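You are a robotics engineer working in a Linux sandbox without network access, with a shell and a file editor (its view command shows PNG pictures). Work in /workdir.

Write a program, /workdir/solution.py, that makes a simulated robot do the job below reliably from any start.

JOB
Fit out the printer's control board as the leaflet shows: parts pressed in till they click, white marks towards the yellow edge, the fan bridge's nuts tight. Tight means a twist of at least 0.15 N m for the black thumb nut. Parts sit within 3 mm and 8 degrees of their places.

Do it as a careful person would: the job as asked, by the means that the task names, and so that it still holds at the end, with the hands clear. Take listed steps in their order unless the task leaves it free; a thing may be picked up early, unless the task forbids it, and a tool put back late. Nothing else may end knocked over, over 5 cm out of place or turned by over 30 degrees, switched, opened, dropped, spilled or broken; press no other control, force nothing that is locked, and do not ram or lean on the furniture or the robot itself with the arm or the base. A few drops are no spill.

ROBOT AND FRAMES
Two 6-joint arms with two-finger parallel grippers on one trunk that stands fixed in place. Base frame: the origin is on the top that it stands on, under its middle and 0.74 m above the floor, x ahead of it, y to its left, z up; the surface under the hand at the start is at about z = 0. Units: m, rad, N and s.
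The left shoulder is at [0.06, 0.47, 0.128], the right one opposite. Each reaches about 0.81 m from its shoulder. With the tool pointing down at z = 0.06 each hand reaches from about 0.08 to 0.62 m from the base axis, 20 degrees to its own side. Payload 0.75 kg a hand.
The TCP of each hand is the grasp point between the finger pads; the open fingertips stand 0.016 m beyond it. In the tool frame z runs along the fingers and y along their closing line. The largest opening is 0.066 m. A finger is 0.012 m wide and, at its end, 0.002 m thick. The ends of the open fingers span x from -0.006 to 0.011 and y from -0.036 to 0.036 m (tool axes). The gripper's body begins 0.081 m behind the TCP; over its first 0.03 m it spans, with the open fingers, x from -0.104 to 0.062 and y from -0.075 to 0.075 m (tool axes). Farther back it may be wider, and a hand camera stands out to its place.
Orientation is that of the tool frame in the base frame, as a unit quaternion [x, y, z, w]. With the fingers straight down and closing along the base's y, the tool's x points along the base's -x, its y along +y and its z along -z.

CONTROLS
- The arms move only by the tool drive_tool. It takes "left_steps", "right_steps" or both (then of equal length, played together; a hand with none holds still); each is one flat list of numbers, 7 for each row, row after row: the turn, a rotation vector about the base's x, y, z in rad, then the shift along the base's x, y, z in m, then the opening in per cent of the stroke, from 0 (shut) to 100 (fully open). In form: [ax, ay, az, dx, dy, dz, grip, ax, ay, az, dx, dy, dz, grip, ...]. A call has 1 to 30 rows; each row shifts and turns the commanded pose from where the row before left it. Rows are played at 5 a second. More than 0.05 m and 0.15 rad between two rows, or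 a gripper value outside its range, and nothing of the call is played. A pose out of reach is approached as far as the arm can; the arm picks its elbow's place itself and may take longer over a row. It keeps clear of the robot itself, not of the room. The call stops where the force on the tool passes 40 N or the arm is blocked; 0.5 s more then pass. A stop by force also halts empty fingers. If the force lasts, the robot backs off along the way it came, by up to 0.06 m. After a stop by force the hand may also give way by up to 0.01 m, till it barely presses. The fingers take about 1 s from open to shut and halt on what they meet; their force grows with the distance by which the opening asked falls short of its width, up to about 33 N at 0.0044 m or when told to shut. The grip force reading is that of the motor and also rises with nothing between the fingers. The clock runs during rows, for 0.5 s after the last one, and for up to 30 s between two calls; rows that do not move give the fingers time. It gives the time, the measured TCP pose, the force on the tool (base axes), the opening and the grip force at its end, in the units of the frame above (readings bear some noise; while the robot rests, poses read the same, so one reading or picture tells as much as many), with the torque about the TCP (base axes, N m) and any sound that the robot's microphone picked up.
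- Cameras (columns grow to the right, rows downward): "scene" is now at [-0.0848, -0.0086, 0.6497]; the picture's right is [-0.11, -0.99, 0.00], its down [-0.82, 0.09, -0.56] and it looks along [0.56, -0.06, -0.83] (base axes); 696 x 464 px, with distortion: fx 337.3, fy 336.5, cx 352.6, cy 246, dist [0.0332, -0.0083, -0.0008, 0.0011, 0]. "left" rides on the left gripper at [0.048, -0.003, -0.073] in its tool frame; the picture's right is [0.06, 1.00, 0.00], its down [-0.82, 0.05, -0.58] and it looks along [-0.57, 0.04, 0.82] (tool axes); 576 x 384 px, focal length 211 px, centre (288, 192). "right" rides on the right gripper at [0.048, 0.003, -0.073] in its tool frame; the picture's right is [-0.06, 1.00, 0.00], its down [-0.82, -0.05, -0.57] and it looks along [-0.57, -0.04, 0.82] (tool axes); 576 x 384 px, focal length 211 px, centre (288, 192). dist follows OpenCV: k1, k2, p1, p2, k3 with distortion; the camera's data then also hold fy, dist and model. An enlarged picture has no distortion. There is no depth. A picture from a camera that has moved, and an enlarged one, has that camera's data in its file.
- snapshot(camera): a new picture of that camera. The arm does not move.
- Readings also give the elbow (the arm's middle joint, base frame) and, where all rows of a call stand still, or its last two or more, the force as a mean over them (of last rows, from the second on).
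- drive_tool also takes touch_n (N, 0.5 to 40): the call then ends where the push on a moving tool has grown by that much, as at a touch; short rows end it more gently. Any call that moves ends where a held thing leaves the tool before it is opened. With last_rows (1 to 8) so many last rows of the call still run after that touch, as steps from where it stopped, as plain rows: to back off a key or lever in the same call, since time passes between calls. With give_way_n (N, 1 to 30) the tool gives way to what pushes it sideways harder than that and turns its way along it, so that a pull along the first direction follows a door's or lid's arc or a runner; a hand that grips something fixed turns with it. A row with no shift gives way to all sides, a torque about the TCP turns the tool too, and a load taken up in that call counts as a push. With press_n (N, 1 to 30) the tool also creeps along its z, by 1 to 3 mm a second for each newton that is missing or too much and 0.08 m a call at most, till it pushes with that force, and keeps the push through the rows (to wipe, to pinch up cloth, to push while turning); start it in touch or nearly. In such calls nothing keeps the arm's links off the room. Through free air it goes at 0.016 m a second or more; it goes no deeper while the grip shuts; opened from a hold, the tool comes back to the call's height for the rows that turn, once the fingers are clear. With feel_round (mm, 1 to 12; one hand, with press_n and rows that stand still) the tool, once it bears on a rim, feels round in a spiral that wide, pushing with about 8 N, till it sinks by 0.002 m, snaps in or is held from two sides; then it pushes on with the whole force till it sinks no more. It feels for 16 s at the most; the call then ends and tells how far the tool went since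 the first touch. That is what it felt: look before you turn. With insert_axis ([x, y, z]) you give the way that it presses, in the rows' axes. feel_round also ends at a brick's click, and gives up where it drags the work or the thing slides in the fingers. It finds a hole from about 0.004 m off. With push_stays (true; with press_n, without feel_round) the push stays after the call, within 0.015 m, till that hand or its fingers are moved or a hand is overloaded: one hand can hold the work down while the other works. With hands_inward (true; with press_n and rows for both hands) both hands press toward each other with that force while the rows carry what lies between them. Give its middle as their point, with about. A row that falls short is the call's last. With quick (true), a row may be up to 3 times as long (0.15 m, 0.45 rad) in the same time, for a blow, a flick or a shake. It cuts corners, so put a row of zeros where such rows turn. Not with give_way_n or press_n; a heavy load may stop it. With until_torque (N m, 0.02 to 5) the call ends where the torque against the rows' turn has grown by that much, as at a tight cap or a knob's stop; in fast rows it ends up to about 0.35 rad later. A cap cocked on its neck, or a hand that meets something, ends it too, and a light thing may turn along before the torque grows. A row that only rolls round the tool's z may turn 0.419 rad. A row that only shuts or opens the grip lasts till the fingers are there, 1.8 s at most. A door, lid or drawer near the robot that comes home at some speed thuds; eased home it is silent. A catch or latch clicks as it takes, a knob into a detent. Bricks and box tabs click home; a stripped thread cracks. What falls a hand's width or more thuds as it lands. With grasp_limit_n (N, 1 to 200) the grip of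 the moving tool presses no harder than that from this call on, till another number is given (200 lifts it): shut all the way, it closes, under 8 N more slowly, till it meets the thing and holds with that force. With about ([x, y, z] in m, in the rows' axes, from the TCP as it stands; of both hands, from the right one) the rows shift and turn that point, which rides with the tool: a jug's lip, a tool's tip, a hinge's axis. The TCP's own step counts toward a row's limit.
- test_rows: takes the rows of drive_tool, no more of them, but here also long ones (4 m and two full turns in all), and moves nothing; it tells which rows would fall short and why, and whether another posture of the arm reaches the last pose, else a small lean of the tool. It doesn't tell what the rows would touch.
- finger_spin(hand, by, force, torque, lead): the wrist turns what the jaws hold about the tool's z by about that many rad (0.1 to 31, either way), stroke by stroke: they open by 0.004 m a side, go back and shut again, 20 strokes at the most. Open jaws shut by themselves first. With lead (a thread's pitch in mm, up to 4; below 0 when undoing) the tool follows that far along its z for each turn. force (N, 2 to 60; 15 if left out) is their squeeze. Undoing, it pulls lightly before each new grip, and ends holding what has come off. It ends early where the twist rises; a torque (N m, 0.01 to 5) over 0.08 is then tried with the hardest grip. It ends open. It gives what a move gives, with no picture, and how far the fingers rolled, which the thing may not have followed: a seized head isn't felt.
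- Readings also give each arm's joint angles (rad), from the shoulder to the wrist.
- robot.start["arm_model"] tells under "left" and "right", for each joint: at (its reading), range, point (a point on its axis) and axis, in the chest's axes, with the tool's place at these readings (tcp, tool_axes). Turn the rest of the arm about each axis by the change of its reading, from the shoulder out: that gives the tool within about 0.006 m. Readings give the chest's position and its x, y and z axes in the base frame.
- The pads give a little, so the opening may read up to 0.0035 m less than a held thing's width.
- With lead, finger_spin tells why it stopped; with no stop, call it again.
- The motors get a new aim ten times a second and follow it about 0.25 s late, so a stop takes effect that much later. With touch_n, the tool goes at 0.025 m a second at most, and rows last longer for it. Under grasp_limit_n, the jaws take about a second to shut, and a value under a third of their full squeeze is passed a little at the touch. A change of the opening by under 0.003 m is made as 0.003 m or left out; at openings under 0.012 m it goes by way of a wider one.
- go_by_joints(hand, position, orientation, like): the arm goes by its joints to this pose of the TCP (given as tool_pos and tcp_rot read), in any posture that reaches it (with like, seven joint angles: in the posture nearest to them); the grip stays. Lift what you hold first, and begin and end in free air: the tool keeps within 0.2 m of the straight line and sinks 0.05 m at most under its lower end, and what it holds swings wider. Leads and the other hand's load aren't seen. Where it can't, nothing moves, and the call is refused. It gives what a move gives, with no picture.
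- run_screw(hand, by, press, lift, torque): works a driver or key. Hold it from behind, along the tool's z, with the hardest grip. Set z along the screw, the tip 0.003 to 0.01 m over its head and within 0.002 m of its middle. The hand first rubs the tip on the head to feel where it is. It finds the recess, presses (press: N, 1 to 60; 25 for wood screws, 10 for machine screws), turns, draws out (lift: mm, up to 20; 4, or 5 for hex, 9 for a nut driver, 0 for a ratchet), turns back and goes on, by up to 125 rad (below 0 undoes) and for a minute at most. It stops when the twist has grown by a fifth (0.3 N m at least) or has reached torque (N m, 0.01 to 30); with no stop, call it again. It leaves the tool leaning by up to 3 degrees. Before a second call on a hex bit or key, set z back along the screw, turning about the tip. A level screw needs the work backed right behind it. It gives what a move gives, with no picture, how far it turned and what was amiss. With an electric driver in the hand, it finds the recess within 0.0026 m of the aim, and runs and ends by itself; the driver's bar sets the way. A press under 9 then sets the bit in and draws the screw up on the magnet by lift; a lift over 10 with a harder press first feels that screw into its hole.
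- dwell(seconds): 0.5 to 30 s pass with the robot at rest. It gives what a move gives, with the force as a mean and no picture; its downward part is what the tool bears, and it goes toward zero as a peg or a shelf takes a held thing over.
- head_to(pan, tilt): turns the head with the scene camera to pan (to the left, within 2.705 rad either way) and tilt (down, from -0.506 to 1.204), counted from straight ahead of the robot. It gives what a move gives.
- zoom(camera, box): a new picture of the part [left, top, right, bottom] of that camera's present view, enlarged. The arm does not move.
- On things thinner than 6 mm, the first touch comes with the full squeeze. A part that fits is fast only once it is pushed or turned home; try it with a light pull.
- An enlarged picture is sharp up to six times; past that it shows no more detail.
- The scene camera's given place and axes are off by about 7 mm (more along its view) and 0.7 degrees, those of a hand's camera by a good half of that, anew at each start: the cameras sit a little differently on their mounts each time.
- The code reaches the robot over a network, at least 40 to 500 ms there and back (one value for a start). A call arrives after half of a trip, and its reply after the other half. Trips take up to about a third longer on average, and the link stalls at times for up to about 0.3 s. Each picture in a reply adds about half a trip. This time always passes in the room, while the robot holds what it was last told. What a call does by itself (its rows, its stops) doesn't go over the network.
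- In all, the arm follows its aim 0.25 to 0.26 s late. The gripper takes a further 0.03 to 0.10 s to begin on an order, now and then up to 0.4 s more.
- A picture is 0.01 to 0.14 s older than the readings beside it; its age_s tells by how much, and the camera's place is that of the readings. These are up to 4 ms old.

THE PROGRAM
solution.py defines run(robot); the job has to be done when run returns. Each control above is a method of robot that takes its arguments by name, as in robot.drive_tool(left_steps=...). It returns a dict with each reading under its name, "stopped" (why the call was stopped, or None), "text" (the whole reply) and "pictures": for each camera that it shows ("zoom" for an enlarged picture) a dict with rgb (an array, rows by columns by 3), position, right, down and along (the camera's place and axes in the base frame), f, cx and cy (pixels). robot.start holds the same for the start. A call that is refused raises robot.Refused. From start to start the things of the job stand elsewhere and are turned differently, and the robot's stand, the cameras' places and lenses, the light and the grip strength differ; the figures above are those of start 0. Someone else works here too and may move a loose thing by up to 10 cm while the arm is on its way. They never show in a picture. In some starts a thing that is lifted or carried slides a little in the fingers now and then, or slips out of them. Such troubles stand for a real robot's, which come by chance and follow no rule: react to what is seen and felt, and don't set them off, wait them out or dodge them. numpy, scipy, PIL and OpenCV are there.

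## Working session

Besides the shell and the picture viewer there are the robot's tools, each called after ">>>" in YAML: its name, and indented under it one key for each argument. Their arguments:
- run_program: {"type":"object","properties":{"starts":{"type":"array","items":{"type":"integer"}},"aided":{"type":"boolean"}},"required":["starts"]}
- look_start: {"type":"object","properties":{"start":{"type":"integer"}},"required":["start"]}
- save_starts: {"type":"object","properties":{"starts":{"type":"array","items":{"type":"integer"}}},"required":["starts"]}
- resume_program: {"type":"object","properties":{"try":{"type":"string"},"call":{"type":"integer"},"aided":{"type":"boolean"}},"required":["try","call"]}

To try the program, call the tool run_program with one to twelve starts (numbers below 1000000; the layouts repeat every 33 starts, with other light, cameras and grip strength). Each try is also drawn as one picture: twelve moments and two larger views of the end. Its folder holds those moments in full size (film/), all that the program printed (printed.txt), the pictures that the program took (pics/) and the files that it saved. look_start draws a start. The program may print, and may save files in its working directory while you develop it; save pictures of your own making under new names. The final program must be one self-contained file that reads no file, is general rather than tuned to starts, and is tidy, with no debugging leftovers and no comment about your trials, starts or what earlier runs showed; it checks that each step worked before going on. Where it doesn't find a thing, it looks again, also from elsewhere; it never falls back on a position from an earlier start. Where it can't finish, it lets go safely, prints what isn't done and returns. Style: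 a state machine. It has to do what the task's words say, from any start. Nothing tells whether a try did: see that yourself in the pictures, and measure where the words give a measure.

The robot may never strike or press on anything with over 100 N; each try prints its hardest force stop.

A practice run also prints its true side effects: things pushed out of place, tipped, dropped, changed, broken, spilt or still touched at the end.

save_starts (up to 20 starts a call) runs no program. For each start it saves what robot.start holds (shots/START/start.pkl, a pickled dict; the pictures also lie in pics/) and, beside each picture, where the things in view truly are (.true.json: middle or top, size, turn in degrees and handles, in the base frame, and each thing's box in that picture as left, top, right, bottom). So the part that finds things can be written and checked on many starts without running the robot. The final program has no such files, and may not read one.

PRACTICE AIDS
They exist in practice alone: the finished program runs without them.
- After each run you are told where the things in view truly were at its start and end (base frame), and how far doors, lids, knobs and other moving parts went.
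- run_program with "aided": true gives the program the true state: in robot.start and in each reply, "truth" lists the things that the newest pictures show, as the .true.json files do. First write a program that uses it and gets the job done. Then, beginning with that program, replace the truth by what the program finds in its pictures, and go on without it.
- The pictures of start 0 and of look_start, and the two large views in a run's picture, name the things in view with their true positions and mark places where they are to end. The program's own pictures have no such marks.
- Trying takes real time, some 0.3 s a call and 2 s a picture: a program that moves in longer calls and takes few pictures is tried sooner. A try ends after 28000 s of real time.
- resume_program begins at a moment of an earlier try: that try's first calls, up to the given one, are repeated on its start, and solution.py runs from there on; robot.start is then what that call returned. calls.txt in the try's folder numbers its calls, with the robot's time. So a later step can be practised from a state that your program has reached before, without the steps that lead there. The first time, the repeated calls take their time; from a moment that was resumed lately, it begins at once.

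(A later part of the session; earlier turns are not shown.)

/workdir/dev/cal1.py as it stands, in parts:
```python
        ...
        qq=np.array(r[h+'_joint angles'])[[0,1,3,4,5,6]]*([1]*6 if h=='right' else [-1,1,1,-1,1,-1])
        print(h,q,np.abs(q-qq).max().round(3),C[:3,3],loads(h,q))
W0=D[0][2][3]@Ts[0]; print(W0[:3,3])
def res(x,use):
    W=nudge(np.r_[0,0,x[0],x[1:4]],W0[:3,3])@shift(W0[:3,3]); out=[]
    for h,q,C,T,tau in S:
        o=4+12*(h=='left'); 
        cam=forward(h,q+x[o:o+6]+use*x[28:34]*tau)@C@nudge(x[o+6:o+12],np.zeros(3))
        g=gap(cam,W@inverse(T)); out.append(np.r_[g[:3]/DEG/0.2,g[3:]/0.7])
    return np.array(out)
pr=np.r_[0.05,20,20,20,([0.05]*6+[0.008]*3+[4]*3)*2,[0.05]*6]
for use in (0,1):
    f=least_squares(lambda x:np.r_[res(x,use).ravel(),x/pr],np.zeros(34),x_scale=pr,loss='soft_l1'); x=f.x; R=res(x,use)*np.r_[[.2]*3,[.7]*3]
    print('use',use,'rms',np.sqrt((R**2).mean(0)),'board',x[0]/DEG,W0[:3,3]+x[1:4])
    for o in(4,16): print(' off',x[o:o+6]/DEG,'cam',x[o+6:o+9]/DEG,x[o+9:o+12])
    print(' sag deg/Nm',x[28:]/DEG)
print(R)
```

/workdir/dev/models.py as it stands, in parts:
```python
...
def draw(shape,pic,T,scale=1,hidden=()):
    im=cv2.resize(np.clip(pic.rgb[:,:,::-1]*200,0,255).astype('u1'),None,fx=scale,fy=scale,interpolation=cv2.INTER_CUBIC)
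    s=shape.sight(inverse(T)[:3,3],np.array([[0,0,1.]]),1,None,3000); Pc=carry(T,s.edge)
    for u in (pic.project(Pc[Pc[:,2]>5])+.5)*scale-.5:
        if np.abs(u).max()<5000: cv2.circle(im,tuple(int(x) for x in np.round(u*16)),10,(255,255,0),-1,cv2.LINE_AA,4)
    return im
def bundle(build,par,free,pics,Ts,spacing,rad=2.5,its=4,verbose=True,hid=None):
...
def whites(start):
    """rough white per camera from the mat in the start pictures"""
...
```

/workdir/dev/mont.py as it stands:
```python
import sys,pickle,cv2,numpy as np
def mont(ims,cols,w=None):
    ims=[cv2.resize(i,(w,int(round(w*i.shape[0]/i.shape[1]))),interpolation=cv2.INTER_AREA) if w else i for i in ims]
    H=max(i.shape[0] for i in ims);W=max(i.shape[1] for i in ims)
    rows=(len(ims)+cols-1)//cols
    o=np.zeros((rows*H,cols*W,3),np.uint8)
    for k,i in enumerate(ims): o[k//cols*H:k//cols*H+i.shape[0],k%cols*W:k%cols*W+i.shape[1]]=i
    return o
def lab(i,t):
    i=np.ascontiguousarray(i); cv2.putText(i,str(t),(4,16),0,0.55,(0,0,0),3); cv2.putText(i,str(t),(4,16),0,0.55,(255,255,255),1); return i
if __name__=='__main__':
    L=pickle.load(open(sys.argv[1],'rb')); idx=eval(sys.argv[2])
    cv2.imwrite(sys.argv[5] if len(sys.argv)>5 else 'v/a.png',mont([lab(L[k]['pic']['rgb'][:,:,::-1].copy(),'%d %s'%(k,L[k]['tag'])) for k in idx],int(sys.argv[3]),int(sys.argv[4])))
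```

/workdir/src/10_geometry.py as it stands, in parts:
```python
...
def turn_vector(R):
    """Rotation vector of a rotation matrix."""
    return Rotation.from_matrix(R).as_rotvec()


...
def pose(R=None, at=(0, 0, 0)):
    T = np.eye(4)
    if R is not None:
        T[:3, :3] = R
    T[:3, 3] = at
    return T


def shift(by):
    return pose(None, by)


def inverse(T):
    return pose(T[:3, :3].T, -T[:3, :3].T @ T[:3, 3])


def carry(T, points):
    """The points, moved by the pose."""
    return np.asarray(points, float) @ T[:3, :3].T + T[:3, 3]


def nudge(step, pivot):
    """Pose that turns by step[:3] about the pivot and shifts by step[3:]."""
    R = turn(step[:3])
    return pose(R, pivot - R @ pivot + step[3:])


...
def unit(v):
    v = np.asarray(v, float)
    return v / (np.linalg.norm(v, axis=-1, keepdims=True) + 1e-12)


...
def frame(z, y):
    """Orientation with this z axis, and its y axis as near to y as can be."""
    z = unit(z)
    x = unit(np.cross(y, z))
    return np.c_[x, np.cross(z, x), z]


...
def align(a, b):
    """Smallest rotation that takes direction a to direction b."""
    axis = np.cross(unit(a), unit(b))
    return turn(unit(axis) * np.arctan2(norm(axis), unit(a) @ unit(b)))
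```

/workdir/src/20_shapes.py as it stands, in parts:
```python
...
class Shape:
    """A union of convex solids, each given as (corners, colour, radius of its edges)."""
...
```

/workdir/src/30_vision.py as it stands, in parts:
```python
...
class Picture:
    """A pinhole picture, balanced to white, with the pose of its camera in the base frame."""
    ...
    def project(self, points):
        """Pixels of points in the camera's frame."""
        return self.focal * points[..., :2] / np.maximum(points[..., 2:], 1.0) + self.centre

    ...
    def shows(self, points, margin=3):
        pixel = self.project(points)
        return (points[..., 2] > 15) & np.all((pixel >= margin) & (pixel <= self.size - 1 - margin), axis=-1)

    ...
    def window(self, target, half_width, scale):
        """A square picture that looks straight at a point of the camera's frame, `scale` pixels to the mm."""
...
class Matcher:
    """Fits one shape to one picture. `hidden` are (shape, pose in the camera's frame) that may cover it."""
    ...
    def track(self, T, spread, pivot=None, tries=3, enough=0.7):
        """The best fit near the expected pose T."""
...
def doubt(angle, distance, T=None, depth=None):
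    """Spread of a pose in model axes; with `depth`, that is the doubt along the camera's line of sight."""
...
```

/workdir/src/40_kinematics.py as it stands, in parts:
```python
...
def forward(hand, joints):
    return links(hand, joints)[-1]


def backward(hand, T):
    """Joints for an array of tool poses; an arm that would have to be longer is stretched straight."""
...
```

```bash
cd /workdir; grep -n STOP -B1 -A1 runs/007_start0/printed.txt | head; python3 - <<'EOF'
s=open('dev/cal1.py').read()
s=s.replace("        print(h,q,np","        0 and print(h,q,np")
s=s.replace("    for h,q,C,T,tau in S:\n","    for i,(h,q,C,T,tau) in enumerate(S):\n        e=x[34:37]*(i>=4); W=nudge(np.r_[0,0,x[0]+e[0],x[1:4]+[e[1],e[2],0]],W0[:3,3])@shift(W0[:3,3])\n")
s=s.replace("[0.05]*6]\n","[0.05]*6,0.1,20,20]\n").replace("np.zeros(34)","np.zeros(37)").replace("x[28:]/DEG)","x[28:34]/DEG,x[34]/DEG,x[35:])")
open('dev/cal1.py','w').write(s)
EOF
python3 dev/cal1.py
```

```text
[301.35  -1.29  64.4 ]
use 0 rms [0.09 0.15 0.22 0.59 0.25 0.4 ] board -0.18018252317502753 [292.53  -0.11  62.38]
 off [ 0.55  0.46 -0.25 -1.54 -1.36  1.1 ] cam [ 0.29 -0.09 -0.02] [-0.15 -2.38  2.46]
 off [-1.82  0.7  -0.67  4.06 -1.89  0.59] cam [ 0.32 -0.01  0.  ] [0.78 0.18 1.15]
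 sag deg/Nm [ 0. -0. -0.  0.  0. -0.] -2.821004723493168 [ 2.68 -3.32]
use 1 rms [0.06 0.12 0.22 0.6  0.24 0.29] board -0.2476061330715617 [294.07  -0.04  61.04]
 off [ 0.41  0.99 -0.37 -1.55 -1.6   1.02] cam [ 0.29 -0.09 -0.02] [-0.21 -2.01  2.13]
 off [-1.68  1.22 -0.81  4.06 -2.13  0.73] cam [0.31 0.01 0.01] [0.9  0.5  0.87]
 sag deg/Nm [-0.   -0.04  0.04 -0.49 -0.63 -0.14] -2.775128183948834 [ 2.59 -3.41]
[[-0.04 -0.22 -0.07 -0.4  -0.   -0.34]
 [ 0.01  0.08  0.09  0.16  0.01  0.11]
 [-0.06  0.16 -0.01  0.43 -0.    0.32]
 [-0.03 -0.03 -0.01 -0.17 -0.01 -0.09]
 [-0.06 -0.06 -0.4  -1.61 -0.15  0.14]
 [ 0.07 -0.01  0.09  0.09  0.07 -0.09]
 [-0.09  0.04  0.02  0.5   0.41  0.2 ]
 [ 0.04 -0.   -0.26  1.01  0.25 -0.35]
 [ 0.   -0.05  0.06 -0.    0.29 -0.1 ]
 [ 0.13 -0.15  0.11 -0.55 -0.18  0.16]
 [ 0.01 -0.25  0.35  0.11  0.22 -0.8 ]
 [-0.05  0.08  0.25  0.67 -0.27  0.35]
 [ 0.09  0.03  0.28  0.38 -0.06  0.28]
 [ 0.02 -0.06  0.28 -0.13  0.62 -0.04]
 [ 0.01 -0.26 -0.46 -0.06 -0.18  0.16]
 [-0.02  0.09 -0.18 -0.28 -0.24 -0.16]
 [ 0.02  0.1  -0.16  0.03 -0.25  0.05]
 [ 0.1   0.07  0.22  0.82  0.03 -0.51]
 [-0.01  0.   -0.08 -0.71 -0.33  0.09]
 [-0.13 -0.1  -0.15 -0.92 -0.07  0.3 ]]
```

```bash
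cd /workdir
cat > solution.py <<'EOF'
exec(open('/workdir/dev/models.py').read())
def tool(r,h): return pose(Rotation.from_quat(r[h+'_tcp_rot']).as_matrix(),1000*np.array(r[h+'_tool_pos']))
def run(robot):
    H=('left','right'); cmd={h:tool(robot.start,h) for h in H}; log=[]
    def play(Q,tag):
        kw={}
        for h in H:
            rows=[]
            for q in Q[h]:
                T=forward(h,q); g=gap(cmd[h],T); cmd[h]=T; rows+=[*g[:3],*(g[3:]/1000),50]
            kw[h+'_steps']=[float(x) for x in rows]
        r=robot.drive_tool(**kw)
        if r['stopped']: print('STOP',r['stopped'])
        for h in H: log.append((tag,h,r['clock'],Q[h][-1],backward(h,tool(r,h)),r[h+'_wrist_force'],r[h+'_torque']))
    rng=np.random.default_rng(1)
    for n,P in enumerate(([[330,250,200],[300,-130,200]],[[250,400,150],[200,-330,300]])):
        q0={h:backward(h,pose(DOWN,p)) for h,p in zip(H,P)}
        if n==1: q0['right']=backward('right',pose(frame([0.3,1,-0.6],X),[250,-100,300]))
        print(q0)
        play({h:np.linspace(backward(h,cmd[h]),q0[h],29) for h in H},'go%d'%n)
        for k in range(3): play({h:[q0[h]]*5 for h in H},'rest%d'%n)
        amp=np.array([1,1,1,2,2,2])*0.004
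        for s in list(range(1,8))+list(range(6,-8,-1))+list(range(-6,1)):
            play({h:[q0[h]+s*amp]*2 for h in H},'tri%d'%n)
        for k in range(6):
            off=rng.choice([-1,1],6)*amp*8
            play({h:[q0[h]+off]*3+[q0[h]]*3 for h in H},'step%d'%n)
    pickle.dump(log,open('log.pkl','wb'))
EOF
```

```text
(no output)
```

>>> run_program:
  starts: [0,66]

```text
start 0: the program crashed; ended at 55 s after 37 calls; force stops 0; side effects: none; picture: runs/010_start0/film.png
truly, at the start (base frame, m): fan bridge middle [0.385, 0.245, 0.016], turned -90.0 degrees; blue driver module middle [0.255, 0.2, 0.016], turned -123.0 degrees; blue driver module middle [0.261, 0.388, 0.012], turned 67.0 degrees; gold driver module middle [0.259, 0.14, 0.016], turned -19.0 degrees; gold driver module middle [0.334, 0.378, 0.012], turned 90.0 degrees; red driver module middle [0.333, 0.262, 0.016], turned 0.0 degrees; processor module middle [0.265, 0.274, 0.015], turned 78.0 degrees; wireless module middle [0.446, 0.289, 0.009], turned 135.0 degrees; plug-in relay middle [0.082, 0.29, 0.008], turned -135.0 degrees; plug-in relay middle [0.082, 0.13, 0.008], turned 13.0 degrees; red fuse middle [0.152, -0.218, 0.011], turned 135.0 degrees; blue fuse middle [0.232, -0.191, 0.011], turned -176.0 degrees; yellow fuse middle [0.285, -0.245, 0.011], turned -3.0 degrees; green terminal block middle [0.316, -0.367, 0.015], turned -116.0 degrees; green terminal block middle [0.155, -0.313, 0.015], turned -96.0 degrees; orange terminal block middle [0.091, -0.132, 0.007], turned 165.0 degrees
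truly, at the end (base frame, m): fan bridge middle [0.385, 0.245, 0.016], turned -90.0 degrees; blue driver module middle [0.255, 0.2, 0.016], turned -123.0 degrees; blue driver module middle [0.261, 0.388, 0.012], turned 67.0 degrees; gold driver module middle [0.259, 0.14, 0.016], turned -19.0 degrees; gold driver module middle [0.334, 0.378, 0.012], turned 90.0 degrees; red driver module middle [0.333, 0.262, 0.016], turned 0.0 degrees; processor module middle [0.265, 0.274, 0.015], turned 78.0 degrees; wireless module middle [0.446, 0.289, 0.009], turned 135.0 degrees; plug-in relay middle [0.082, 0.29, 0.008], turned -135.0 degrees; plug-in relay middle [0.082, 0.13, 0.008], turned 13.0 degrees; red fuse middle [0.152, -0.218, 0.011], turned 135.0 degrees; blue fuse middle [0.232, -0.191, 0.011], turned -176.0 degrees; yellow fuse middle [0.285, -0.245, 0.011], turned -3.0 degrees; green terminal block middle [0.316, -0.367, 0.015], turned -116.0 degrees; green terminal block middle [0.155, -0.313, 0.015], turned -96.0 degrees; orange terminal block middle [0.091, -0.132, 0.007], turned 165.0 degrees
{'left': array([-0.68, -0.03,  1.7 ,  0.  ,  1.47, -0.68]), 'right': array([0.96, 0.19, 1.41, 0.  , 1.53, 0.96])}
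Traceback (most recent call last):
  File "solution.py", line 27, in run
    play({h:[q0[h]+off]*3+[q0[h]]*3 for h in H},'step%d'%n)
    ~~~~^^^^^^^^^^^^^^^^^^^^^^^^^^^^^^^^^^^^^^^^^^^^^^^^^^^
  File "solution.py", line 12, in play
    r=robot.drive_tool(**kw)
Refused: row 1 steps farther than a row can; nothing moved

start 66: the program crashed; ended at 53 s after 37 calls; force stops 0; side effects: none; picture: runs/010_start66/film.png
truly, at the start (base frame, m): fan bridge middle [0.385, 0.245, 0.016], turned -90.0 degrees; blue driver module middle [0.255, 0.2, 0.016], turned -123.0 degrees; blue driver module middle [0.261, 0.388, 0.012], turned 67.0 degrees; gold driver module middle [0.259, 0.14, 0.016], turned -19.0 degrees; gold driver module middle [0.334, 0.378, 0.012], turned 90.0 degrees; red driver module middle [0.333, 0.262, 0.016], turned 0.0 degrees; processor module middle [0.265, 0.274, 0.015], turned 78.0 degrees; wireless module middle [0.446, 0.289, 0.009], turned 135.0 degrees; plug-in relay middle [0.082, 0.29, 0.008], turned -135.0 degrees; plug-in relay middle [0.082, 0.13, 0.008], turned 13.0 degrees; red fuse middle [0.152, -0.218, 0.011], turned 135.0 degrees; blue fuse middle [0.232, -0.191, 0.011], turned -176.0 degrees; yellow fuse middle [0.285, -0.245, 0.011], turned -3.0 degrees; green terminal block middle [0.316, -0.367, 0.015], turned -116.0 degrees; green terminal block middle [0.155, -0.313, 0.015], turned -96.0 degrees; orange terminal block middle [0.091, -0.132, 0.007], turned 165.0 degrees
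truly, at the end (base frame, m): fan bridge middle [0.385, 0.245, 0.016], turned -90.0 degrees; blue driver module middle [0.255, 0.2, 0.016], turned -123.0 degrees; blue driver module middle [0.261, 0.388, 0.012], turned 67.0 degrees; gold driver module middle [0.259, 0.14, 0.016], turned -19.0 degrees; gold driver module middle [0.334, 0.378, 0.012], turned 90.0 degrees; red driver module middle [0.333, 0.262, 0.016], turned 0.0 degrees; processor module middle [0.265, 0.274, 0.015], turned 78.0 degrees; wireless module middle [0.446, 0.289, 0.009], turned 135.0 degrees; plug-in relay middle [0.082, 0.29, 0.008], turned -135.0 degrees; plug-in relay middle [0.082, 0.13, 0.008], turned 13.0 degrees; red fuse middle [0.152, -0.218, 0.011], turned 135.0 degrees; blue fuse middle [0.232, -0.191, 0.011], turned -176.0 degrees; yellow fuse middle [0.285, -0.245, 0.011], turned -3.0 degrees; green terminal block middle [0.316, -0.367, 0.015], turned -116.0 degrees; green terminal block middle [0.155, -0.313, 0.015], turned -96.0 degrees; orange terminal block middle [0.091, -0.132, 0.007], turned 165.0 degrees
{'left': array([-0.68, -0.03,  1.7 ,  0.  ,  1.47, -0.68]), 'right': array([0.96, 0.19, 1.41, 0.  , 1.53, 0.96])}
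Traceback (most recent call last):
  File "solution.py", line 27, in run
    play({h:[q0[h]+off]*3+[q0[h]]*3 for h in H},'step%d'%n)
    ~~~~^^^^^^^^^^^^^^^^^^^^^^^^^^^^^^^^^^^^^^^^^^^^^^^^^^^
  File "solution.py", line 12, in play
    r=robot.drive_tool(**kw)
Refused: row 1 steps farther than a row can; nothing moved
```

```bash
cd /workdir; python3 - <<'EOF'
s=open('solution.py').read()
s=s.replace("""            play({h:[q0[h]+off]*3+[q0[h]]*3 for h in H},'step%d'%n)
""","""            play({h:[q0[h]+off/2]+[q0[h]+off]*3+[q0[h]+off/2]+[q0[h]]*2 for h in H},'step%d'%n)
        for k in range(6):
            off=rng.choice([-1,1],6)*amp*8
            play({h:[q0[h]+off/2]+[q0[h]+off]*3+[q0[h]+off/2]+[q0[h]]*1+[q0[h]+amp*a for a in np.repeat(np.array([1,-.8,.65,-.5,.38,-.27,.17,-.08])*2.5,2)]+[q0[h]] for h in H},'dith%d'%n)
        pickle.dump(log,open('log.pkl','wb'))
""").replace("        print(q0)\n","")
open('solution.py','w').write(s)
EOF
```

```text
(no output)
```

>>> run_program:
  starts: [0]

```text
start 0: the program ran to its end; ended at 185 s after 88 calls; force stops 0; side effects: none; picture: runs/011_start0/film.png
truly, at the start (base frame, m): fan bridge middle [0.385, 0.245, 0.016], turned -90.0 degrees; blue driver module middle [0.255, 0.2, 0.016], turned -123.0 degrees; blue driver module middle [0.261, 0.388, 0.012], turned 67.0 degrees; gold driver module middle [0.259, 0.14, 0.016], turned -19.0 degrees; gold driver module middle [0.334, 0.378, 0.012], turned 90.0 degrees; red driver module middle [0.333, 0.262, 0.016], turned 0.0 degrees; processor module middle [0.265, 0.274, 0.015], turned 78.0 degrees; wireless module middle [0.446, 0.289, 0.009], turned 135.0 degrees; plug-in relay middle [0.082, 0.29, 0.008], turned -135.0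 degrees; plug-in relay middle [0.082, 0.13, 0.008], turned 13.0 degrees; red fuse middle [0.152, -0.218, 0.011], turned 135.0 degrees; blue fuse middle [0.232, -0.191, 0.011], turned -176.0 degrees; yellow fuse middle [0.285, -0.245, 0.011], turned -3.0 degrees; green terminal block middle [0.316, -0.367, 0.015], turned -116.0 degrees; green terminal block middle [0.155, -0.313, 0.015], turned -96.0 degrees; orange terminal block middle [0.091, -0.132, 0.007], turned 165.0 degrees
truly, at the end (base frame, m): fan bridge middle [0.385, 0.245, 0.016], turned -90.0 degrees; blue driver module middle [0.255, 0.2, 0.016], turned -123.0 degrees; blue driver module middle [0.261, 0.388, 0.012], turned 67.0 degrees; gold driver module middle [0.259, 0.14, 0.016], turned -19.0 degrees; gold driver module middle [0.334, 0.378, 0.012], turned 90.0 degrees; red driver module middle [0.333, 0.262, 0.016], turned 0.0 degrees; processor module middle [0.265, 0.274, 0.015], turned 78.0 degrees; wireless module middle [0.446, 0.289, 0.009], turned 135.0 degrees; plug-in relay middle [0.082, 0.29, 0.008], turned -135.0 degrees; plug-in relay middle [0.082, 0.13, 0.008], turned 13.0 degrees; red fuse middle [0.152, -0.218, 0.011], turned 135.0 degrees; blue fuse middle [0.232, -0.191, 0.011], turned -176.0 degrees; yellow fuse middle [0.285, -0.245, 0.011], turned -3.0 degrees; green terminal block middle [0.316, -0.367, 0.015], turned -116.0 degrees; green terminal block middle [0.155, -0.313, 0.015], turned -96.0 degrees; orange terminal block middle [0.091, -0.132, 0.007], turned 165.0 degrees
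```

```bash
cd /workdir; python3 - <<'EOF'
import pickle,numpy as np,glob
np.set_printoptions(precision=1,suppress=True,linewidth=200)
L=pickle.load(open(sorted(glob.glob('runs/*_start0/log.pkl'))[-1],'rb'))
A=[l for l in L if l[1]=='left']; B=[l for l in L if l[1]=='right']
for n in '01':
  q0=[next(l[3] for l in X if l[0]=='go'+n) for X in (A,B)]; print(q0)
  for a,b in zip(A,B):
    if a[0][-1]==n: print(a[0],'%.0f %3.0f'%(a[2],(a[3]-q0[0])[0]*1000),' '.join('%5.1f'%x for x in (a[4]-a[3])*1000),' | ',' '.join('%5.1f'%x for x in (b[4]-b[3])*1000))
EOF
```

```text
[array([-0.7, -0. ,  1.7,  0. ,  1.5, -0.7]), array([1. , 0.2, 1.4, 0. , 1.5, 1. ])]
go0 7   0   2.2  -9.9  -0.2   0.4   0.1  -3.8  |   -5.2   9.5  -5.5   1.9   7.2  -7.3
rest0 9   0   2.0 -10.0   1.3   0.4  -1.3  -4.0  |   -4.9   8.8  -4.9   1.9   7.2  -7.0
rest0 10   0   2.7  -8.5   0.2  -0.9  -0.1  -3.2  |   -4.9   8.3  -4.2   1.9   7.0  -7.0
rest0 12   0   1.6  -7.8   0.4   0.7   0.2  -4.4  |   -4.6   7.6  -3.6   1.8   7.1  -8.7
tri0 14   4  -1.0  -5.8   0.1  -1.4  -2.5  -1.6  |   -6.0   1.9  -2.4   0.5   0.3  -4.4
tri0 15   8  -1.9  -9.2   0.2  -1.3  -6.2  -5.4  |   -2.2  -2.7  -1.4  -4.2  -2.7  -2.7
tri0 16  12  -4.4  -5.5  -4.9   0.3  -0.6  -6.7  |   -2.3  -7.3  -1.5  -3.8  -1.2   1.0
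tri0 17  16  -0.2  -7.6  -1.4   1.6  -3.5  -5.5  |   -1.0  -9.9  -5.6  -5.6   5.4  -1.7
tri0 18  20   0.6  -9.2  -0.4  -0.8  -2.8   0.9  |    0.4 -14.1  -2.9  -6.9  -0.5   5.5
tri0 20  24   1.9  -5.8  -4.1  -3.4  -2.3  -2.4  |   -3.3 -18.1   0.8  -2.0  -3.0  -2.6
tri0 21  28  -3.0  -5.6  -1.6   0.5   0.2  -4.4  |   -1.5 -16.5  -3.4  -7.7  -1.1  -4.8
tri0 22  24   2.6  -0.7   2.1   2.3   2.7   5.6  |    2.8 -12.4   1.2  -1.4   5.0   3.5
tri0 23  20  -0.2   1.9   6.9   2.1   1.3  -0.6  |    1.9  -9.7   7.0   2.2   0.6   6.4
tri0 24  16  -0.5   6.6   8.3   3.0   6.6  -4.2  |    5.5  -4.8  11.4   2.1   4.8   6.2
tri0 26  12  -0.0   9.6   9.1   3.1   2.8   1.0  |    3.1  -0.5  11.2   1.3   4.1   6.1
tri0 27   8   4.4  12.8   8.8   1.0   5.7   0.5  |    0.7   2.2  11.9   4.9   4.7  -0.2
tri0 28   4   1.2  15.1   8.7   3.9   2.9   3.9  |    3.2   6.0  14.5   4.1   5.9   4.7
tri0 30   0   0.1  15.2   7.5   4.4   6.6  -2.4  |    1.5   5.5  16.2  -0.1   2.7   1.5
tri0 31  -4  -0.9  16.2   9.6   6.5   4.6  -4.7  |    4.2   6.3  17.8   5.0  -0.4   8.3
tri0 32  -8  -0.9  15.0   7.9   8.8   8.4  -0.1  |    3.1   7.2  12.9   0.2   3.0   1.8
tri0 33 -12  -1.2  11.9  12.4   6.5   1.0  -5.2  |    1.8   6.8  12.9   1.7   4.6   2.8
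tri0 34 -16   1.8  13.3   5.1   2.0   9.7   2.9  |    2.5  10.0   8.9   1.6   5.5   5.8
tri0 36 -20  -2.0  11.0   9.0   7.7   5.4  -4.5  |    1.9   9.1  10.5   4.8   3.9  -0.5
tri0 37 -24   0.6  13.8   8.2   2.4   7.4  -4.6  |    0.9   8.2   8.2   3.2   3.0   2.9
tri0 38 -28  -0.7  13.6   9.2   9.7   5.4   0.4  |    1.1   5.8  12.8   7.1   2.8  -0.7
tri0 39 -24  -3.0   9.3   4.8   1.3  -4.5  -5.9  |   -3.3   2.6   5.9   3.2  -2.1  -1.4
tri0 41 -20  -2.6   5.4   0.3   2.5   1.5 -10.7  |   -3.0  -2.0   3.0  -0.4  -6.8  -5.4
tri0 42 -16  -3.9   2.3  -4.2   1.8   2.9  -9.0  |   -5.2  -7.1  -0.1   1.6  -1.6  -4.2
tri0 43 -12  -3.7  -1.9  -1.2   2.5  -4.0  -5.6  |   -3.9 -11.4  -2.1   0.8   2.0  -5.2
tri0 44  -8  -4.2  -6.7   5.2   2.7  -6.6 -10.9  |   -3.8 -14.7  -1.1  -3.6  -3.5   0.8
tri0 46  -4  -4.9  -9.1   2.4   4.2  -3.9  -6.5  |   -4.3 -13.5  -1.5   0.2   0.8  -2.1
tri0 47   0  -3.2  -8.5  -0.1  -1.1  -2.6  -9.1  |   -3.3 -15.7  -0.2  -3.3  -3.6  -5.2
step0 49   0  -5.9  10.0  13.9   8.8  -6.3  -6.9  |    1.7   7.0  13.3   0.1  -3.2   3.7
step0 51   0   1.3  13.9  -4.5  -0.1   3.4  -0.7  |    2.9   6.2  -2.9  -1.3   5.6  -1.0
step0 53   0   0.2  16.9  -8.4   0.2   7.1   6.2  |   -3.9   8.6  -3.6  -3.7   7.1   0.2
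step0 56   0  -2.1  -4.1   7.5  -0.4   6.6   6.0  |   -1.2 -14.9   9.3  -0.7  10.1   4.8
step0 58   0   3.7 -12.0   1.7   3.9  -7.1  -0.7  |    3.1 -17.8   4.4   2.7  -4.2  -1.0
step0 60   0  -2.0  -9.3  13.1   1.3  -5.4  -4.2  |   -2.8 -20.8  23.0  -1.4 -10.6  -6.7
dith0 65   0  -2.1   3.9   2.5   0.8   2.0  -6.2  |    0.7 -11.8   2.3   2.3   6.2  -3.4
dith0 71   0  -1.2   3.8   8.7   3.7  -4.3  -3.6  |   -1.6  -7.2   2.3   0.7   0.5   0.4
dith0 76   0   2.5   6.1   9.0   1.2  -3.8  -1.7  |   -2.7  -0.0   4.1   3.1   5.5   1.1
dith0 82   0  -1.5   0.8   2.1   4.4  -1.9  -3.9  |    2.3  -9.4   7.3  -1.6   0.9   2.4
dith0 87   0   2.3   7.4   2.1   4.0   1.5  -2.1  |    3.1   0.2  10.0   1.5  -1.9   5.1
dith0 92   0   2.5   9.4   1.1   1.2   0.8  -1.6  |    0.9  -1.5   8.1  -1.8  -0.5   3.0
[array([-0.4, -0.5,  2.3,  0. ,  1.3, -0.4]), array([ 1. , -0.4,  2. ,  0.6,  0.5,  2.3])]
go1 99   0   0.8   4.8 -11.2   1.7  13.4  -1.6  |   15.3   9.8 -23.7 -94.9  23.5  91.4
rest1 101   0   0.9   4.3  -9.8   1.7  12.6  -1.5  |   14.5   9.2 -22.0 -89.5  23.0  86.9
rest1 103   0   1.0   3.5  -9.0   1.7  12.4  -1.4  |   14.3   8.5 -20.7 -88.9  22.5  86.3
rest1 105   0   2.7   2.8  -8.1  -0.2  11.6   0.7  |   14.6   8.2 -22.4 -92.7  26.2  91.8
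tri1 106   4   7.3  -1.4  -6.5  -6.9   0.7   9.0  |   14.0   3.1 -18.6 -91.9  13.8  87.5
tri1 107   8   4.1  -6.0  -6.8  -4.6   3.7   5.5  |   15.6  -0.7 -23.2 -105.9  15.9 109.3
tri1 108  12   4.5  -8.8  -5.4  -1.6   1.2   1.4  |   14.5  -5.5 -18.2 -90.7  12.2  97.7
tri1 110  16   3.5 -12.7  -5.4  -6.1  -1.6   5.6  |   16.3  -7.6 -21.7 -94.0  14.8  96.7
tri1 111  20   0.5  -8.1  -7.8  -2.3   2.9   4.0  |   18.3  -5.7 -22.5 -89.3  16.2  94.0
tri1 112  24   1.2 -12.7  -2.2  -3.5  -1.5  -3.0  |   14.9  -7.4 -24.9 -95.4  16.8  95.1
tri1 113  28   5.7 -13.6  -3.7  -3.0   1.3   5.7  |   15.3  -8.8 -22.5 -87.6  19.2  94.3
tri1 114  24   8.4  -6.7  -0.4   0.1   8.0   7.4  |   15.0  -4.2 -18.8 -80.2  28.3  81.0
tri1 116  20   1.3  -3.6   3.3   2.4  11.9   5.6  |   18.5  -0.6 -14.4 -84.5  23.7  89.1
tri1 117  16   4.6  -0.8   4.7  -0.3  10.0   5.3  |   17.4   3.6 -12.0 -92.0  28.2  95.7
tri1 118  12   8.3   1.7   2.0  -1.0  12.9   6.9  |   22.4   7.0  -9.3 -109.6  23.8 112.5
tri1 119   8   7.0   0.5   5.4  -2.3   9.0   5.8  |   19.9   8.5  -8.6 -95.0  26.4  98.5
tri1 121   4   3.5   0.5   4.2  -1.5   9.2   2.0  |   18.7   8.2  -9.1 -99.0  25.3 104.7
tri1 122   0   6.7  -0.4   4.1  -1.0  10.8   8.9  |   20.7   7.7  -8.9 -99.8  25.7 112.5
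tri1 123  -4   7.6  -0.3   3.3  -0.4  12.2   7.6  |   22.8   7.1  -5.9 -102.0  20.3 109.5
tri1 124  -8  10.1   1.2   2.6  -2.3  13.0  10.3  |   21.5   8.1  -8.3 -101.5  20.0 108.4
tri1 126 -12  10.0   0.9   2.3   0.5  14.7   7.4  |   21.9  11.3 -11.3 -108.5  24.3 116.0
tri1 127 -16   5.3   0.1   5.8   3.2   8.6   8.1  |   21.9   9.1  -9.3 -112.9  21.2 115.0
tri1 128 -20   3.6   3.1   2.6   0.6  13.7   2.7  |   23.6   8.5  -7.1 -112.0  17.4 121.7
tri1 129 -24   4.3  -1.0   6.4   3.9  10.5  -1.4  |   19.3  11.2 -10.1 -117.3  22.4 118.9
tri1 130 -28   4.4   2.9   4.0   1.5   7.6   5.2  |   17.2  11.8  -9.5 -100.0  27.8 105.5
tri1 132 -24   4.2  -4.2   0.1  -3.2  -0.3  -1.9  |   12.0   7.5 -14.9 -101.3  23.7 103.2
tri1 133 -20   7.3  -7.9  -4.2  -6.8   0.8   4.1  |   10.9   3.2 -20.4 -99.2  23.1  99.0
tri1 134 -16   3.3 -10.7  -7.1   1.0   5.5   2.2  |   15.2  -0.7 -23.6 -113.9  19.7 120.9
tri1 135 -12   8.4 -13.4  -3.6  -4.4   2.9   2.8  |   12.2  -1.6 -20.9 -92.1  18.6  93.9
tri1 136  -8   3.7 -12.9  -4.9   0.3   5.6   1.2  |   16.9  -2.6 -25.6 -102.0  22.7 103.4
tri1 138  -4   7.0 -14.3  -4.9  -3.3   1.3   7.5  |   15.6  -4.4 -25.4 -101.5  16.6 103.8
tri1 139   0   6.6 -10.7  -7.6  -1.6   5.0   3.0  |   14.8  -5.1 -25.1 -97.8  18.4 102.7
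step1 141   0   5.6 -14.8   9.2   0.5  10.1   1.5  |    7.4  -5.5 -10.5 -80.3  31.4  83.7
step1 143   0   9.3 -13.7  -8.7  -1.8  15.4  11.7  |   15.6  -6.2 -25.7 -88.6  25.2 101.6
step1 146   0  10.7  -1.8   5.4  -3.4   5.8  13.5  |   15.0   5.4  -9.9 -109.3  20.5 115.2
step1 148   0   9.9  -1.2   5.1   2.2  13.9  11.4  |   17.3   5.7 -10.7 -96.8  30.2 102.7
step1 150   0  10.4 -14.5   5.9  -3.2   5.4  13.1  |   11.4  -6.3 -10.2 -90.4  22.7  94.9
step1 152   0   4.4   0.9   5.7   0.1  10.5   0.3  |   19.2   4.8  -7.6 -103.0  31.1 109.9
dith1 158   0   9.0 -10.2   1.2  -3.9   7.6   9.8  |   14.9  -4.0 -15.6 -91.7  18.8  92.3
dith1 163   0   8.9  -6.4   1.0  -3.9   4.1   5.8  |   19.1   0.1 -18.2 -111.9  16.6 117.6
dith1 168   0   3.9  -8.9   3.4  -1.9   4.8   6.4  |   18.7   1.6 -18.9 -104.3  21.1 108.8
dith1 174   0   6.4  -5.4  -1.4  -1.2   4.2   6.7  |   19.1   1.4 -17.7 -109.2  23.8 114.2
dith1 179   0   5.4  -4.0  -1.0  -1.2   2.4   5.6  |   20.9   1.4 -20.0 -109.7  15.9 116.4
dith1 185   0   4.5  -5.2   1.9   0.7   1.4  -1.7  |   20.4  -0.0 -16.8 -105.7  22.5 109.9
```

```bash
cd /workdir
cat > dev/fitfinger.py <<'EOF'
exec(open('/workdir/dev/models.py').read())
L=pickle.load(open('runs/009_start0/log.pkl','rb')); wh=whites(0)
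def tool(r,h): return pose(Rotation.from_quat(r[h+'_tcp_rot']).as_matrix(),1000*np.array(r[h+'_tool_pos']))
GPAR=dict(x0=-1.8,x1=8.6,t=1.7,a0=-17.2,a1=19,i=4.8,o=19.7,w=20.1,tz=16,b0=-17.2,b1=19)
def fingers(p):
    S=[]
    for s in(-1,1):
        c=[[x,s*(p['w']/2+y),p['tz']] for x in(p['x0'],p['x1']) for y in(0,p['t'])]+[[x,s*(p['w']/2+y),-24] for x in(p['a0'],p['a1']) for y in(p['i'],p['o'])]
        S.append((np.array(c),'black',0.))
    return S
m=Shape(fingers(GPAR),0.7); pics=[];Ts=[]
for k in (15,17,22,24,21,7,8):
    l=L[k]; P=Picture.of(l['pic'],wh[l['cam']]); h='right' if l['cam']=='right' else 'left'
    T=inverse(P.camera)@tool(l['r'],h)
    M=Matcher(P,m,carry(T,m.middle),margin=25)
    f=M.track(T,doubt(0.03,8) if l['cam']=='scene' else doubt(0.01,3),tries=4,enough=0.6); print(k,f.edges,f.colour,gap(np.eye(4),inverse(T)@f.pose)); pics.append(P);Ts.append(f.pose)
p=GPAR
for rad in(5,3,2): p,Ts=bundle(fingers,p,['x1','t','a0','a1','i','o'],pics,Ts,0.7,rad,3,True)
m=Shape(fingers(p),0.7); ims=[]
for P,T in zip(pics,Ts):
    W,B=P.window(carry(T,m.middle),38,5.2); ims.append(draw(m,Picture(W.rgb**0.6,W.focal,W.centre,W.camera),inverse(B)@T))
for k,T,P in zip((7,8),Ts[-2:],pics[-2:]):
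    T0=inverse(P.camera)@tool(L[k]['r'],L[k]['cam']); print(gap(inverse(T0),inverse(T))*[57,57,57,1,1,1],inverse(T)[:3,3])
cv2.imwrite('v/a.png',mont(ims,4))
EOF
python3 dev/fitfinger.py
```

```text
15 0.5996992413872492 0.6073298429319371 [-0.01  0.08 -0.03 12.37 -1.3  11.93]
17 0.5604448872621515 0.8210526315789474 [  0.03  -0.    -0.01   0.43 -12.48   8.66]
22 0.6215914597568881 0.6947368421052632 [  0.01  -0.03  -0.01 -12.33   3.37  11.61]
24 0.6154903583521937 0.8901098901098901 [-0.05 -0.02 -0.01  0.3  12.3   9.36]
21 0.5259331459627671 0.9239130434782609 [  0.03  -0.    -0.01   0.39 -12.35   8.57]
7 0.31328975242157403 0.7922077922077922 [ 0.    0.   -0.   -1.48 -0.74 -1.21]
8 0.3299194542802128 0.959731543624161 [-0.    0.01  0.   -2.62  0.4  -3.75]
median |res| px 0.07
x1=8.39, t=1.60, a0=-16.27?, a1=16.76?, i=4.13, o=19.23?
median |res| px 0.07
x1=8.26, t=1.58, a0=-16.23?, a1=16.65?, i=4.06, o=18.87?
median |res| px 0.08
x1=8.20, t=1.63, a0=-16.14?, a1=16.70?, i=4.05, o=18.79?
[-0.42 -0.01 -0.77  0.03 -0.5   0.89] [ 47.34  -3.45 -70.86]
[0.37 0.07 0.44 1.13 0.47 3.53] [ 48.77   3.39 -69.64]
```

View /workdir/v/a.png

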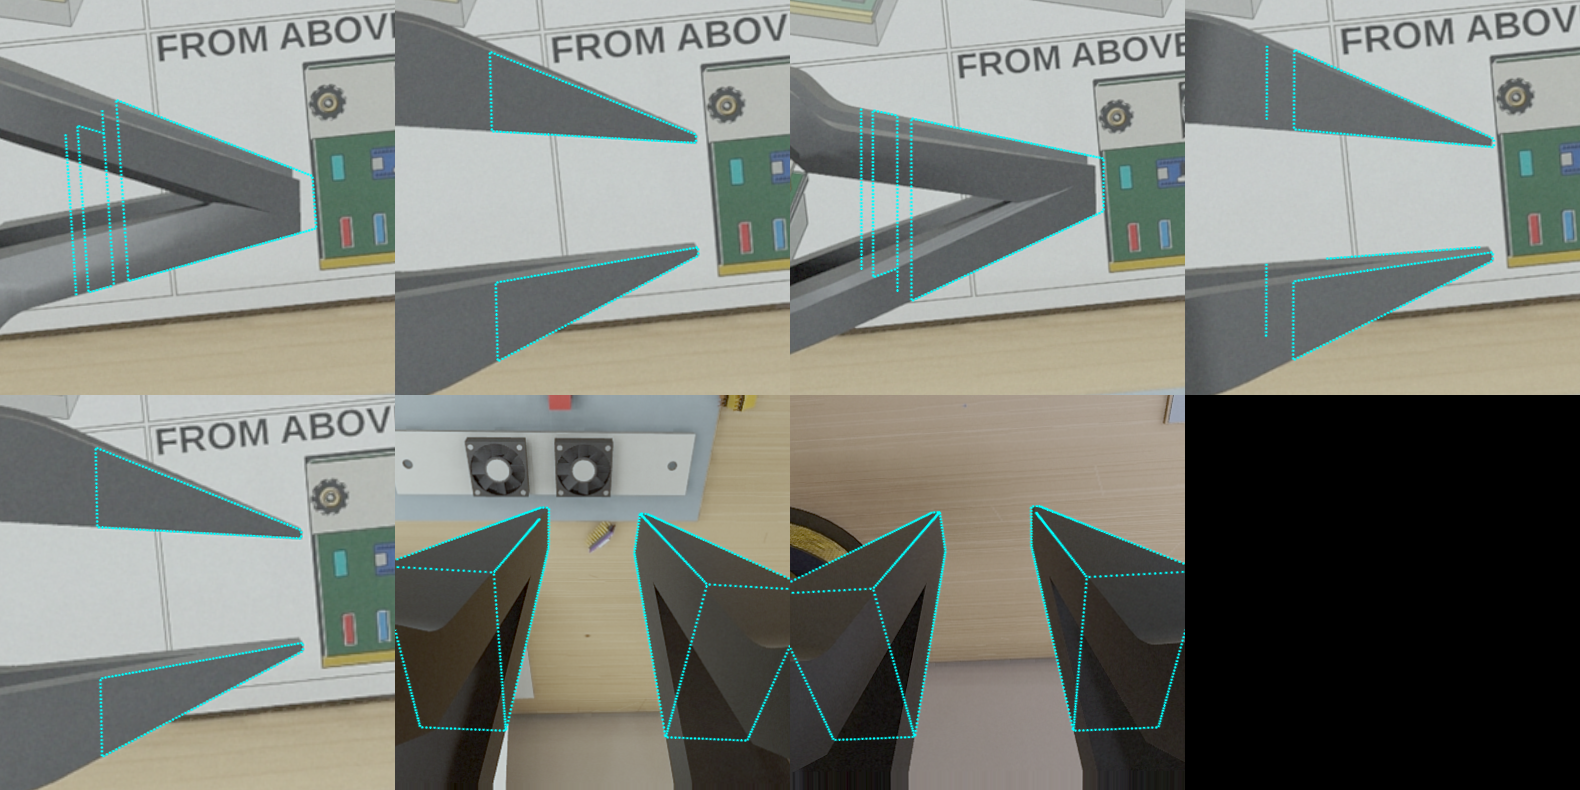

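```bash
cd /workdir; python3 - <<'EOF'
exec(open('/workdir/dev/models.py').read())
np.set_printoptions(precision=4)
def tool(r,h): return pose(Rotation.from_quat(r[h+'_tcp_rot']).as_matrix(),1000*np.array(r[h+'_tool_pos']))
L=pickle.load(open('runs/008_start1/log.pkl','rb')); p=L[0]['pic']; print({k:v for k,v in p.items() if k!='rgb'})
P=Picture.of(p,1); K=np.array([[p['f'],0,p['cx']],[0,p['fy'],p['cy']],[0,0,1]])
for l in L[1:8]:
    Q=Picture.of(l['pic'],1); R=P.camera[:3,:3].T@Q.camera[:3,:3]; b=np.round(l['box']); c=(b[:2]+b[2:])/2
    d=unit(np.r_[cv2.undistortPoints(c[None,None],K,np.array(p['dist']))[0,0],1]); d2=unit([(c[0]-p['cx'])/p['f'],(c[1]-p['cy'])/p['f'],1])
    print(b,Q.size,Q.focal,Q.centre,R[:,2]-d,R[:,2]-d2,R[:,0],turn_vector(align(Z,R[:,2]).T@R))
L=pickle.load(open('runs/007_start0/log.pkl','rb'))
for l in L[2:42:4]:
    C=inverse(tool(l['r'],l['cam']))@Picture.of(l['pic'],1).camera; print(l['cam'],l['box'],turn_vector(C[:3,:3]),C[:3,3])
for s in range(6):
    st=pickle.load(open('shots/%d/start.pkl'%s,'rb'))
    for h in('left','right'):
        p=st['pictures'][h]; C=inverse(tool(st,h))@Picture.of(p,1).camera; print(s,h,p['f'],p['cx'],p['cy'],'dist' in p,turn_vector(C[:3,:3]),C[:3,3])
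EOF
```

```text
{'position': array([-0.0901, -0.0064,  0.6439]), 'right': array([-0.0925, -0.9957,  0.    ]), 'down': array([-0.8664,  0.0805, -0.4929]), 'along': array([ 0.4908, -0.0456, -0.8701]), 'f': 372.9, 'cx': 352.6, 'cy': 246.0, 'fy': 372.1, 'dist': array([ 0.0332, -0.0083, -0.0008,  0.0011,  0.    ]), 'model': 'radial', 'age_s': 0.093}
[297. 133. 437. 226.] [696 460] 1845.2 [276.7 557.8] [-0.0379  0.1755  0.0163] [-0.038   0.1754  0.0162] [ 1.  0. -0.] [0. 0. 0.]
[265.  26. 445. 146.] [696 460] 1448.4 [338.5 846. ] [-0.0057  0.3928  0.0804] [-0.0059  0.3943  0.081 ] [ 1.  0. -0.] [0. 0. 0.]
[147. 131. 267. 211.] [696 460] 2144.9 [1179.5  658.8] [0.356  0.1835 0.0837] [0.3575 0.1841 0.0844] [ 1.  0. -0.] [0. 0. 0.]
[225. 126. 345. 206.] [696 460] 2144.9 [735.1 688.5] [0.1742 0.2064 0.0372] [0.1745 0.2065 0.0373] [ 1.  0. -0.] [0. 0. 0.]
[376. 115. 496. 195.] [696 460] 2144.9 [-129.2  751. ] [-0.2114  0.2312  0.0503] [-0.2123  0.2317  0.0507] [ 1.  0. -0.] [0. 0. 0.]
[450. 109. 570. 189.] [696 460] 2147.2 [-548.6  783.5] [-0.3753  0.2317  0.1025] [-0.3782  0.2331  0.1041] [ 1.  0. -0.] [0. 0. 0.]
[140. 184. 260. 264.] [696 460] 2142.7 [1218.8  355.3] [0.3768 0.0543 0.0753] [0.3782 0.0545 0.0759] [ 1.  0. -0.] [0. 0. 0.]
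right None [-0.468  -0.4965  1.5784] [ 47.3599   3.6066 -73.5005]
right None [-0.4693 -0.4968  1.5765] [ 47.6492   2.795  -73.3299]
right None [-0.4676 -0.4968  1.5774] [ 47.6657   2.8777 -73.4353]
right None [-0.4689 -0.4988  1.5769] [ 47.9525   3.1476 -73.5972]
right None [-0.4678 -0.4978  1.5766] [ 48.0605   2.7694 -73.3812]
left None [-0.4885 -0.4611  1.4619] [ 47.2573  -3.2291 -71.4228]
left None [-0.4896 -0.4627  1.4623] [ 46.9336  -3.0382 -71.6455]
left None [-0.4898 -0.4628  1.4603] [ 48.5489  -2.8548 -71.7085]
left None [-0.4902 -0.4617  1.462 ] [ 47.5177  -2.5371 -71.7487]
left None [-0.4886 -0.4611  1.461 ] [ 47.4708  -2.933  -71.5443]
0 left 211.2 288.0 192.0 False [-0.4901 -0.4602  1.4611] [ 47.306   -3.0566 -71.6495]
0 right 211.2 288.0 192.0 False [-0.4662 -0.4986  1.5776] [ 47.8151   2.7574 -73.1692]
1 left 211.2 288.0 192.0 False [-0.4903 -0.4593  1.4592] [ 47.609   -3.1216 -72.069 ]
1 right 211.2 288.0 192.0 False [-0.4691 -0.4949  1.575 ] [ 47.8237   2.8582 -73.4713]
2 left 211.2 288.0 192.0 False [-0.4909 -0.4622  1.4589] [ 47.7711  -3.1172 -72.047 ]
2 right 211.2 288.0 192.0 False [-0.47   -0.4984  1.5751] [ 47.8174   2.8892 -73.1377]
3 left 211.2 288.0 192.0 False [-0.4917 -0.4606  1.4597] [ 47.5632  -2.726  -71.7585]
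3 right 211.2 288.0 192.0 False [-0.4699 -0.4994  1.5755] [ 47.6154   3.1005 -73.3682]
4 left 211.2 288.0 192.0 False [-0.4914 -0.4606  1.4592] [ 47.646   -2.7079 -71.6562]
4 right 211.2 288.0 192.0 False [-0.4674 -0.4986  1.5756] [ 47.8144   3.1029 -73.2662]
5 left 211.2 288.0 192.0 False [-0.4892 -0.4589  1.459 ] [ 47.5655  -2.8672 -71.8529]
5 right 211.2 288.0 192.0 False [-0.4675 -0.4954  1.574 ] [ 47.9242   2.8477 -73.242 ]
```

```bash
cd /workdir
python3 - <<'EOF'
exec(open('/workdir/dev/models.py').read())
D=pickle.load(open('v/board3.pkl','rb')); p,Ts=pickle.load(open('v/board4.pkl','rb'))
ims=[]
for d,T in zip(D,Ts):
    if d[1]!='scene' or d[0]==0: continue
    L=pickle.load(open(f'runs/008_start{d[0]}/log.pkl','rb')); out=None
    xs,ys=np.meshgrid(np.arange(220,-300,-1.2),np.arange(460,-460,-1.2),indexing='ij'); G=carry(T,np.stack([xs,ys,np.full(xs.shape,-52.)],-1))
    for l in L[:15]:
        if l['cam']!='scene': continue
        P=Picture.of(l['pic'],1); u=P.project(G).astype('f'); im=cv2.remap(cv2.GaussianBlur(P.rgb,(0,0),1.2 if l['box'] else .1),u,None,cv2.INTER_LINEAR)
        if out is None: out=im
        else: m=P.shows(G); out[m]=im[m]
    im=np.ascontiguousarray(out[:,:,::-1].astype('u1'))
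    for y in range(-400,401,100): cv2.line(im,(int((460-y)/1.2),0),(int((460-y)/1.2),8),(0,0,255))
    for x in range(-200,201,100): cv2.line(im,(0,int((220-x)/1.2)),(8,int((220-x)/1.2)),(0,0,255))
    ims.append(lab(im,str(d[0])+str((d[2][3]@T)[:3,3].round())))
cv2.imwrite('v/a.png',mont(ims,2))
EOF
```

```text
(no output)
```

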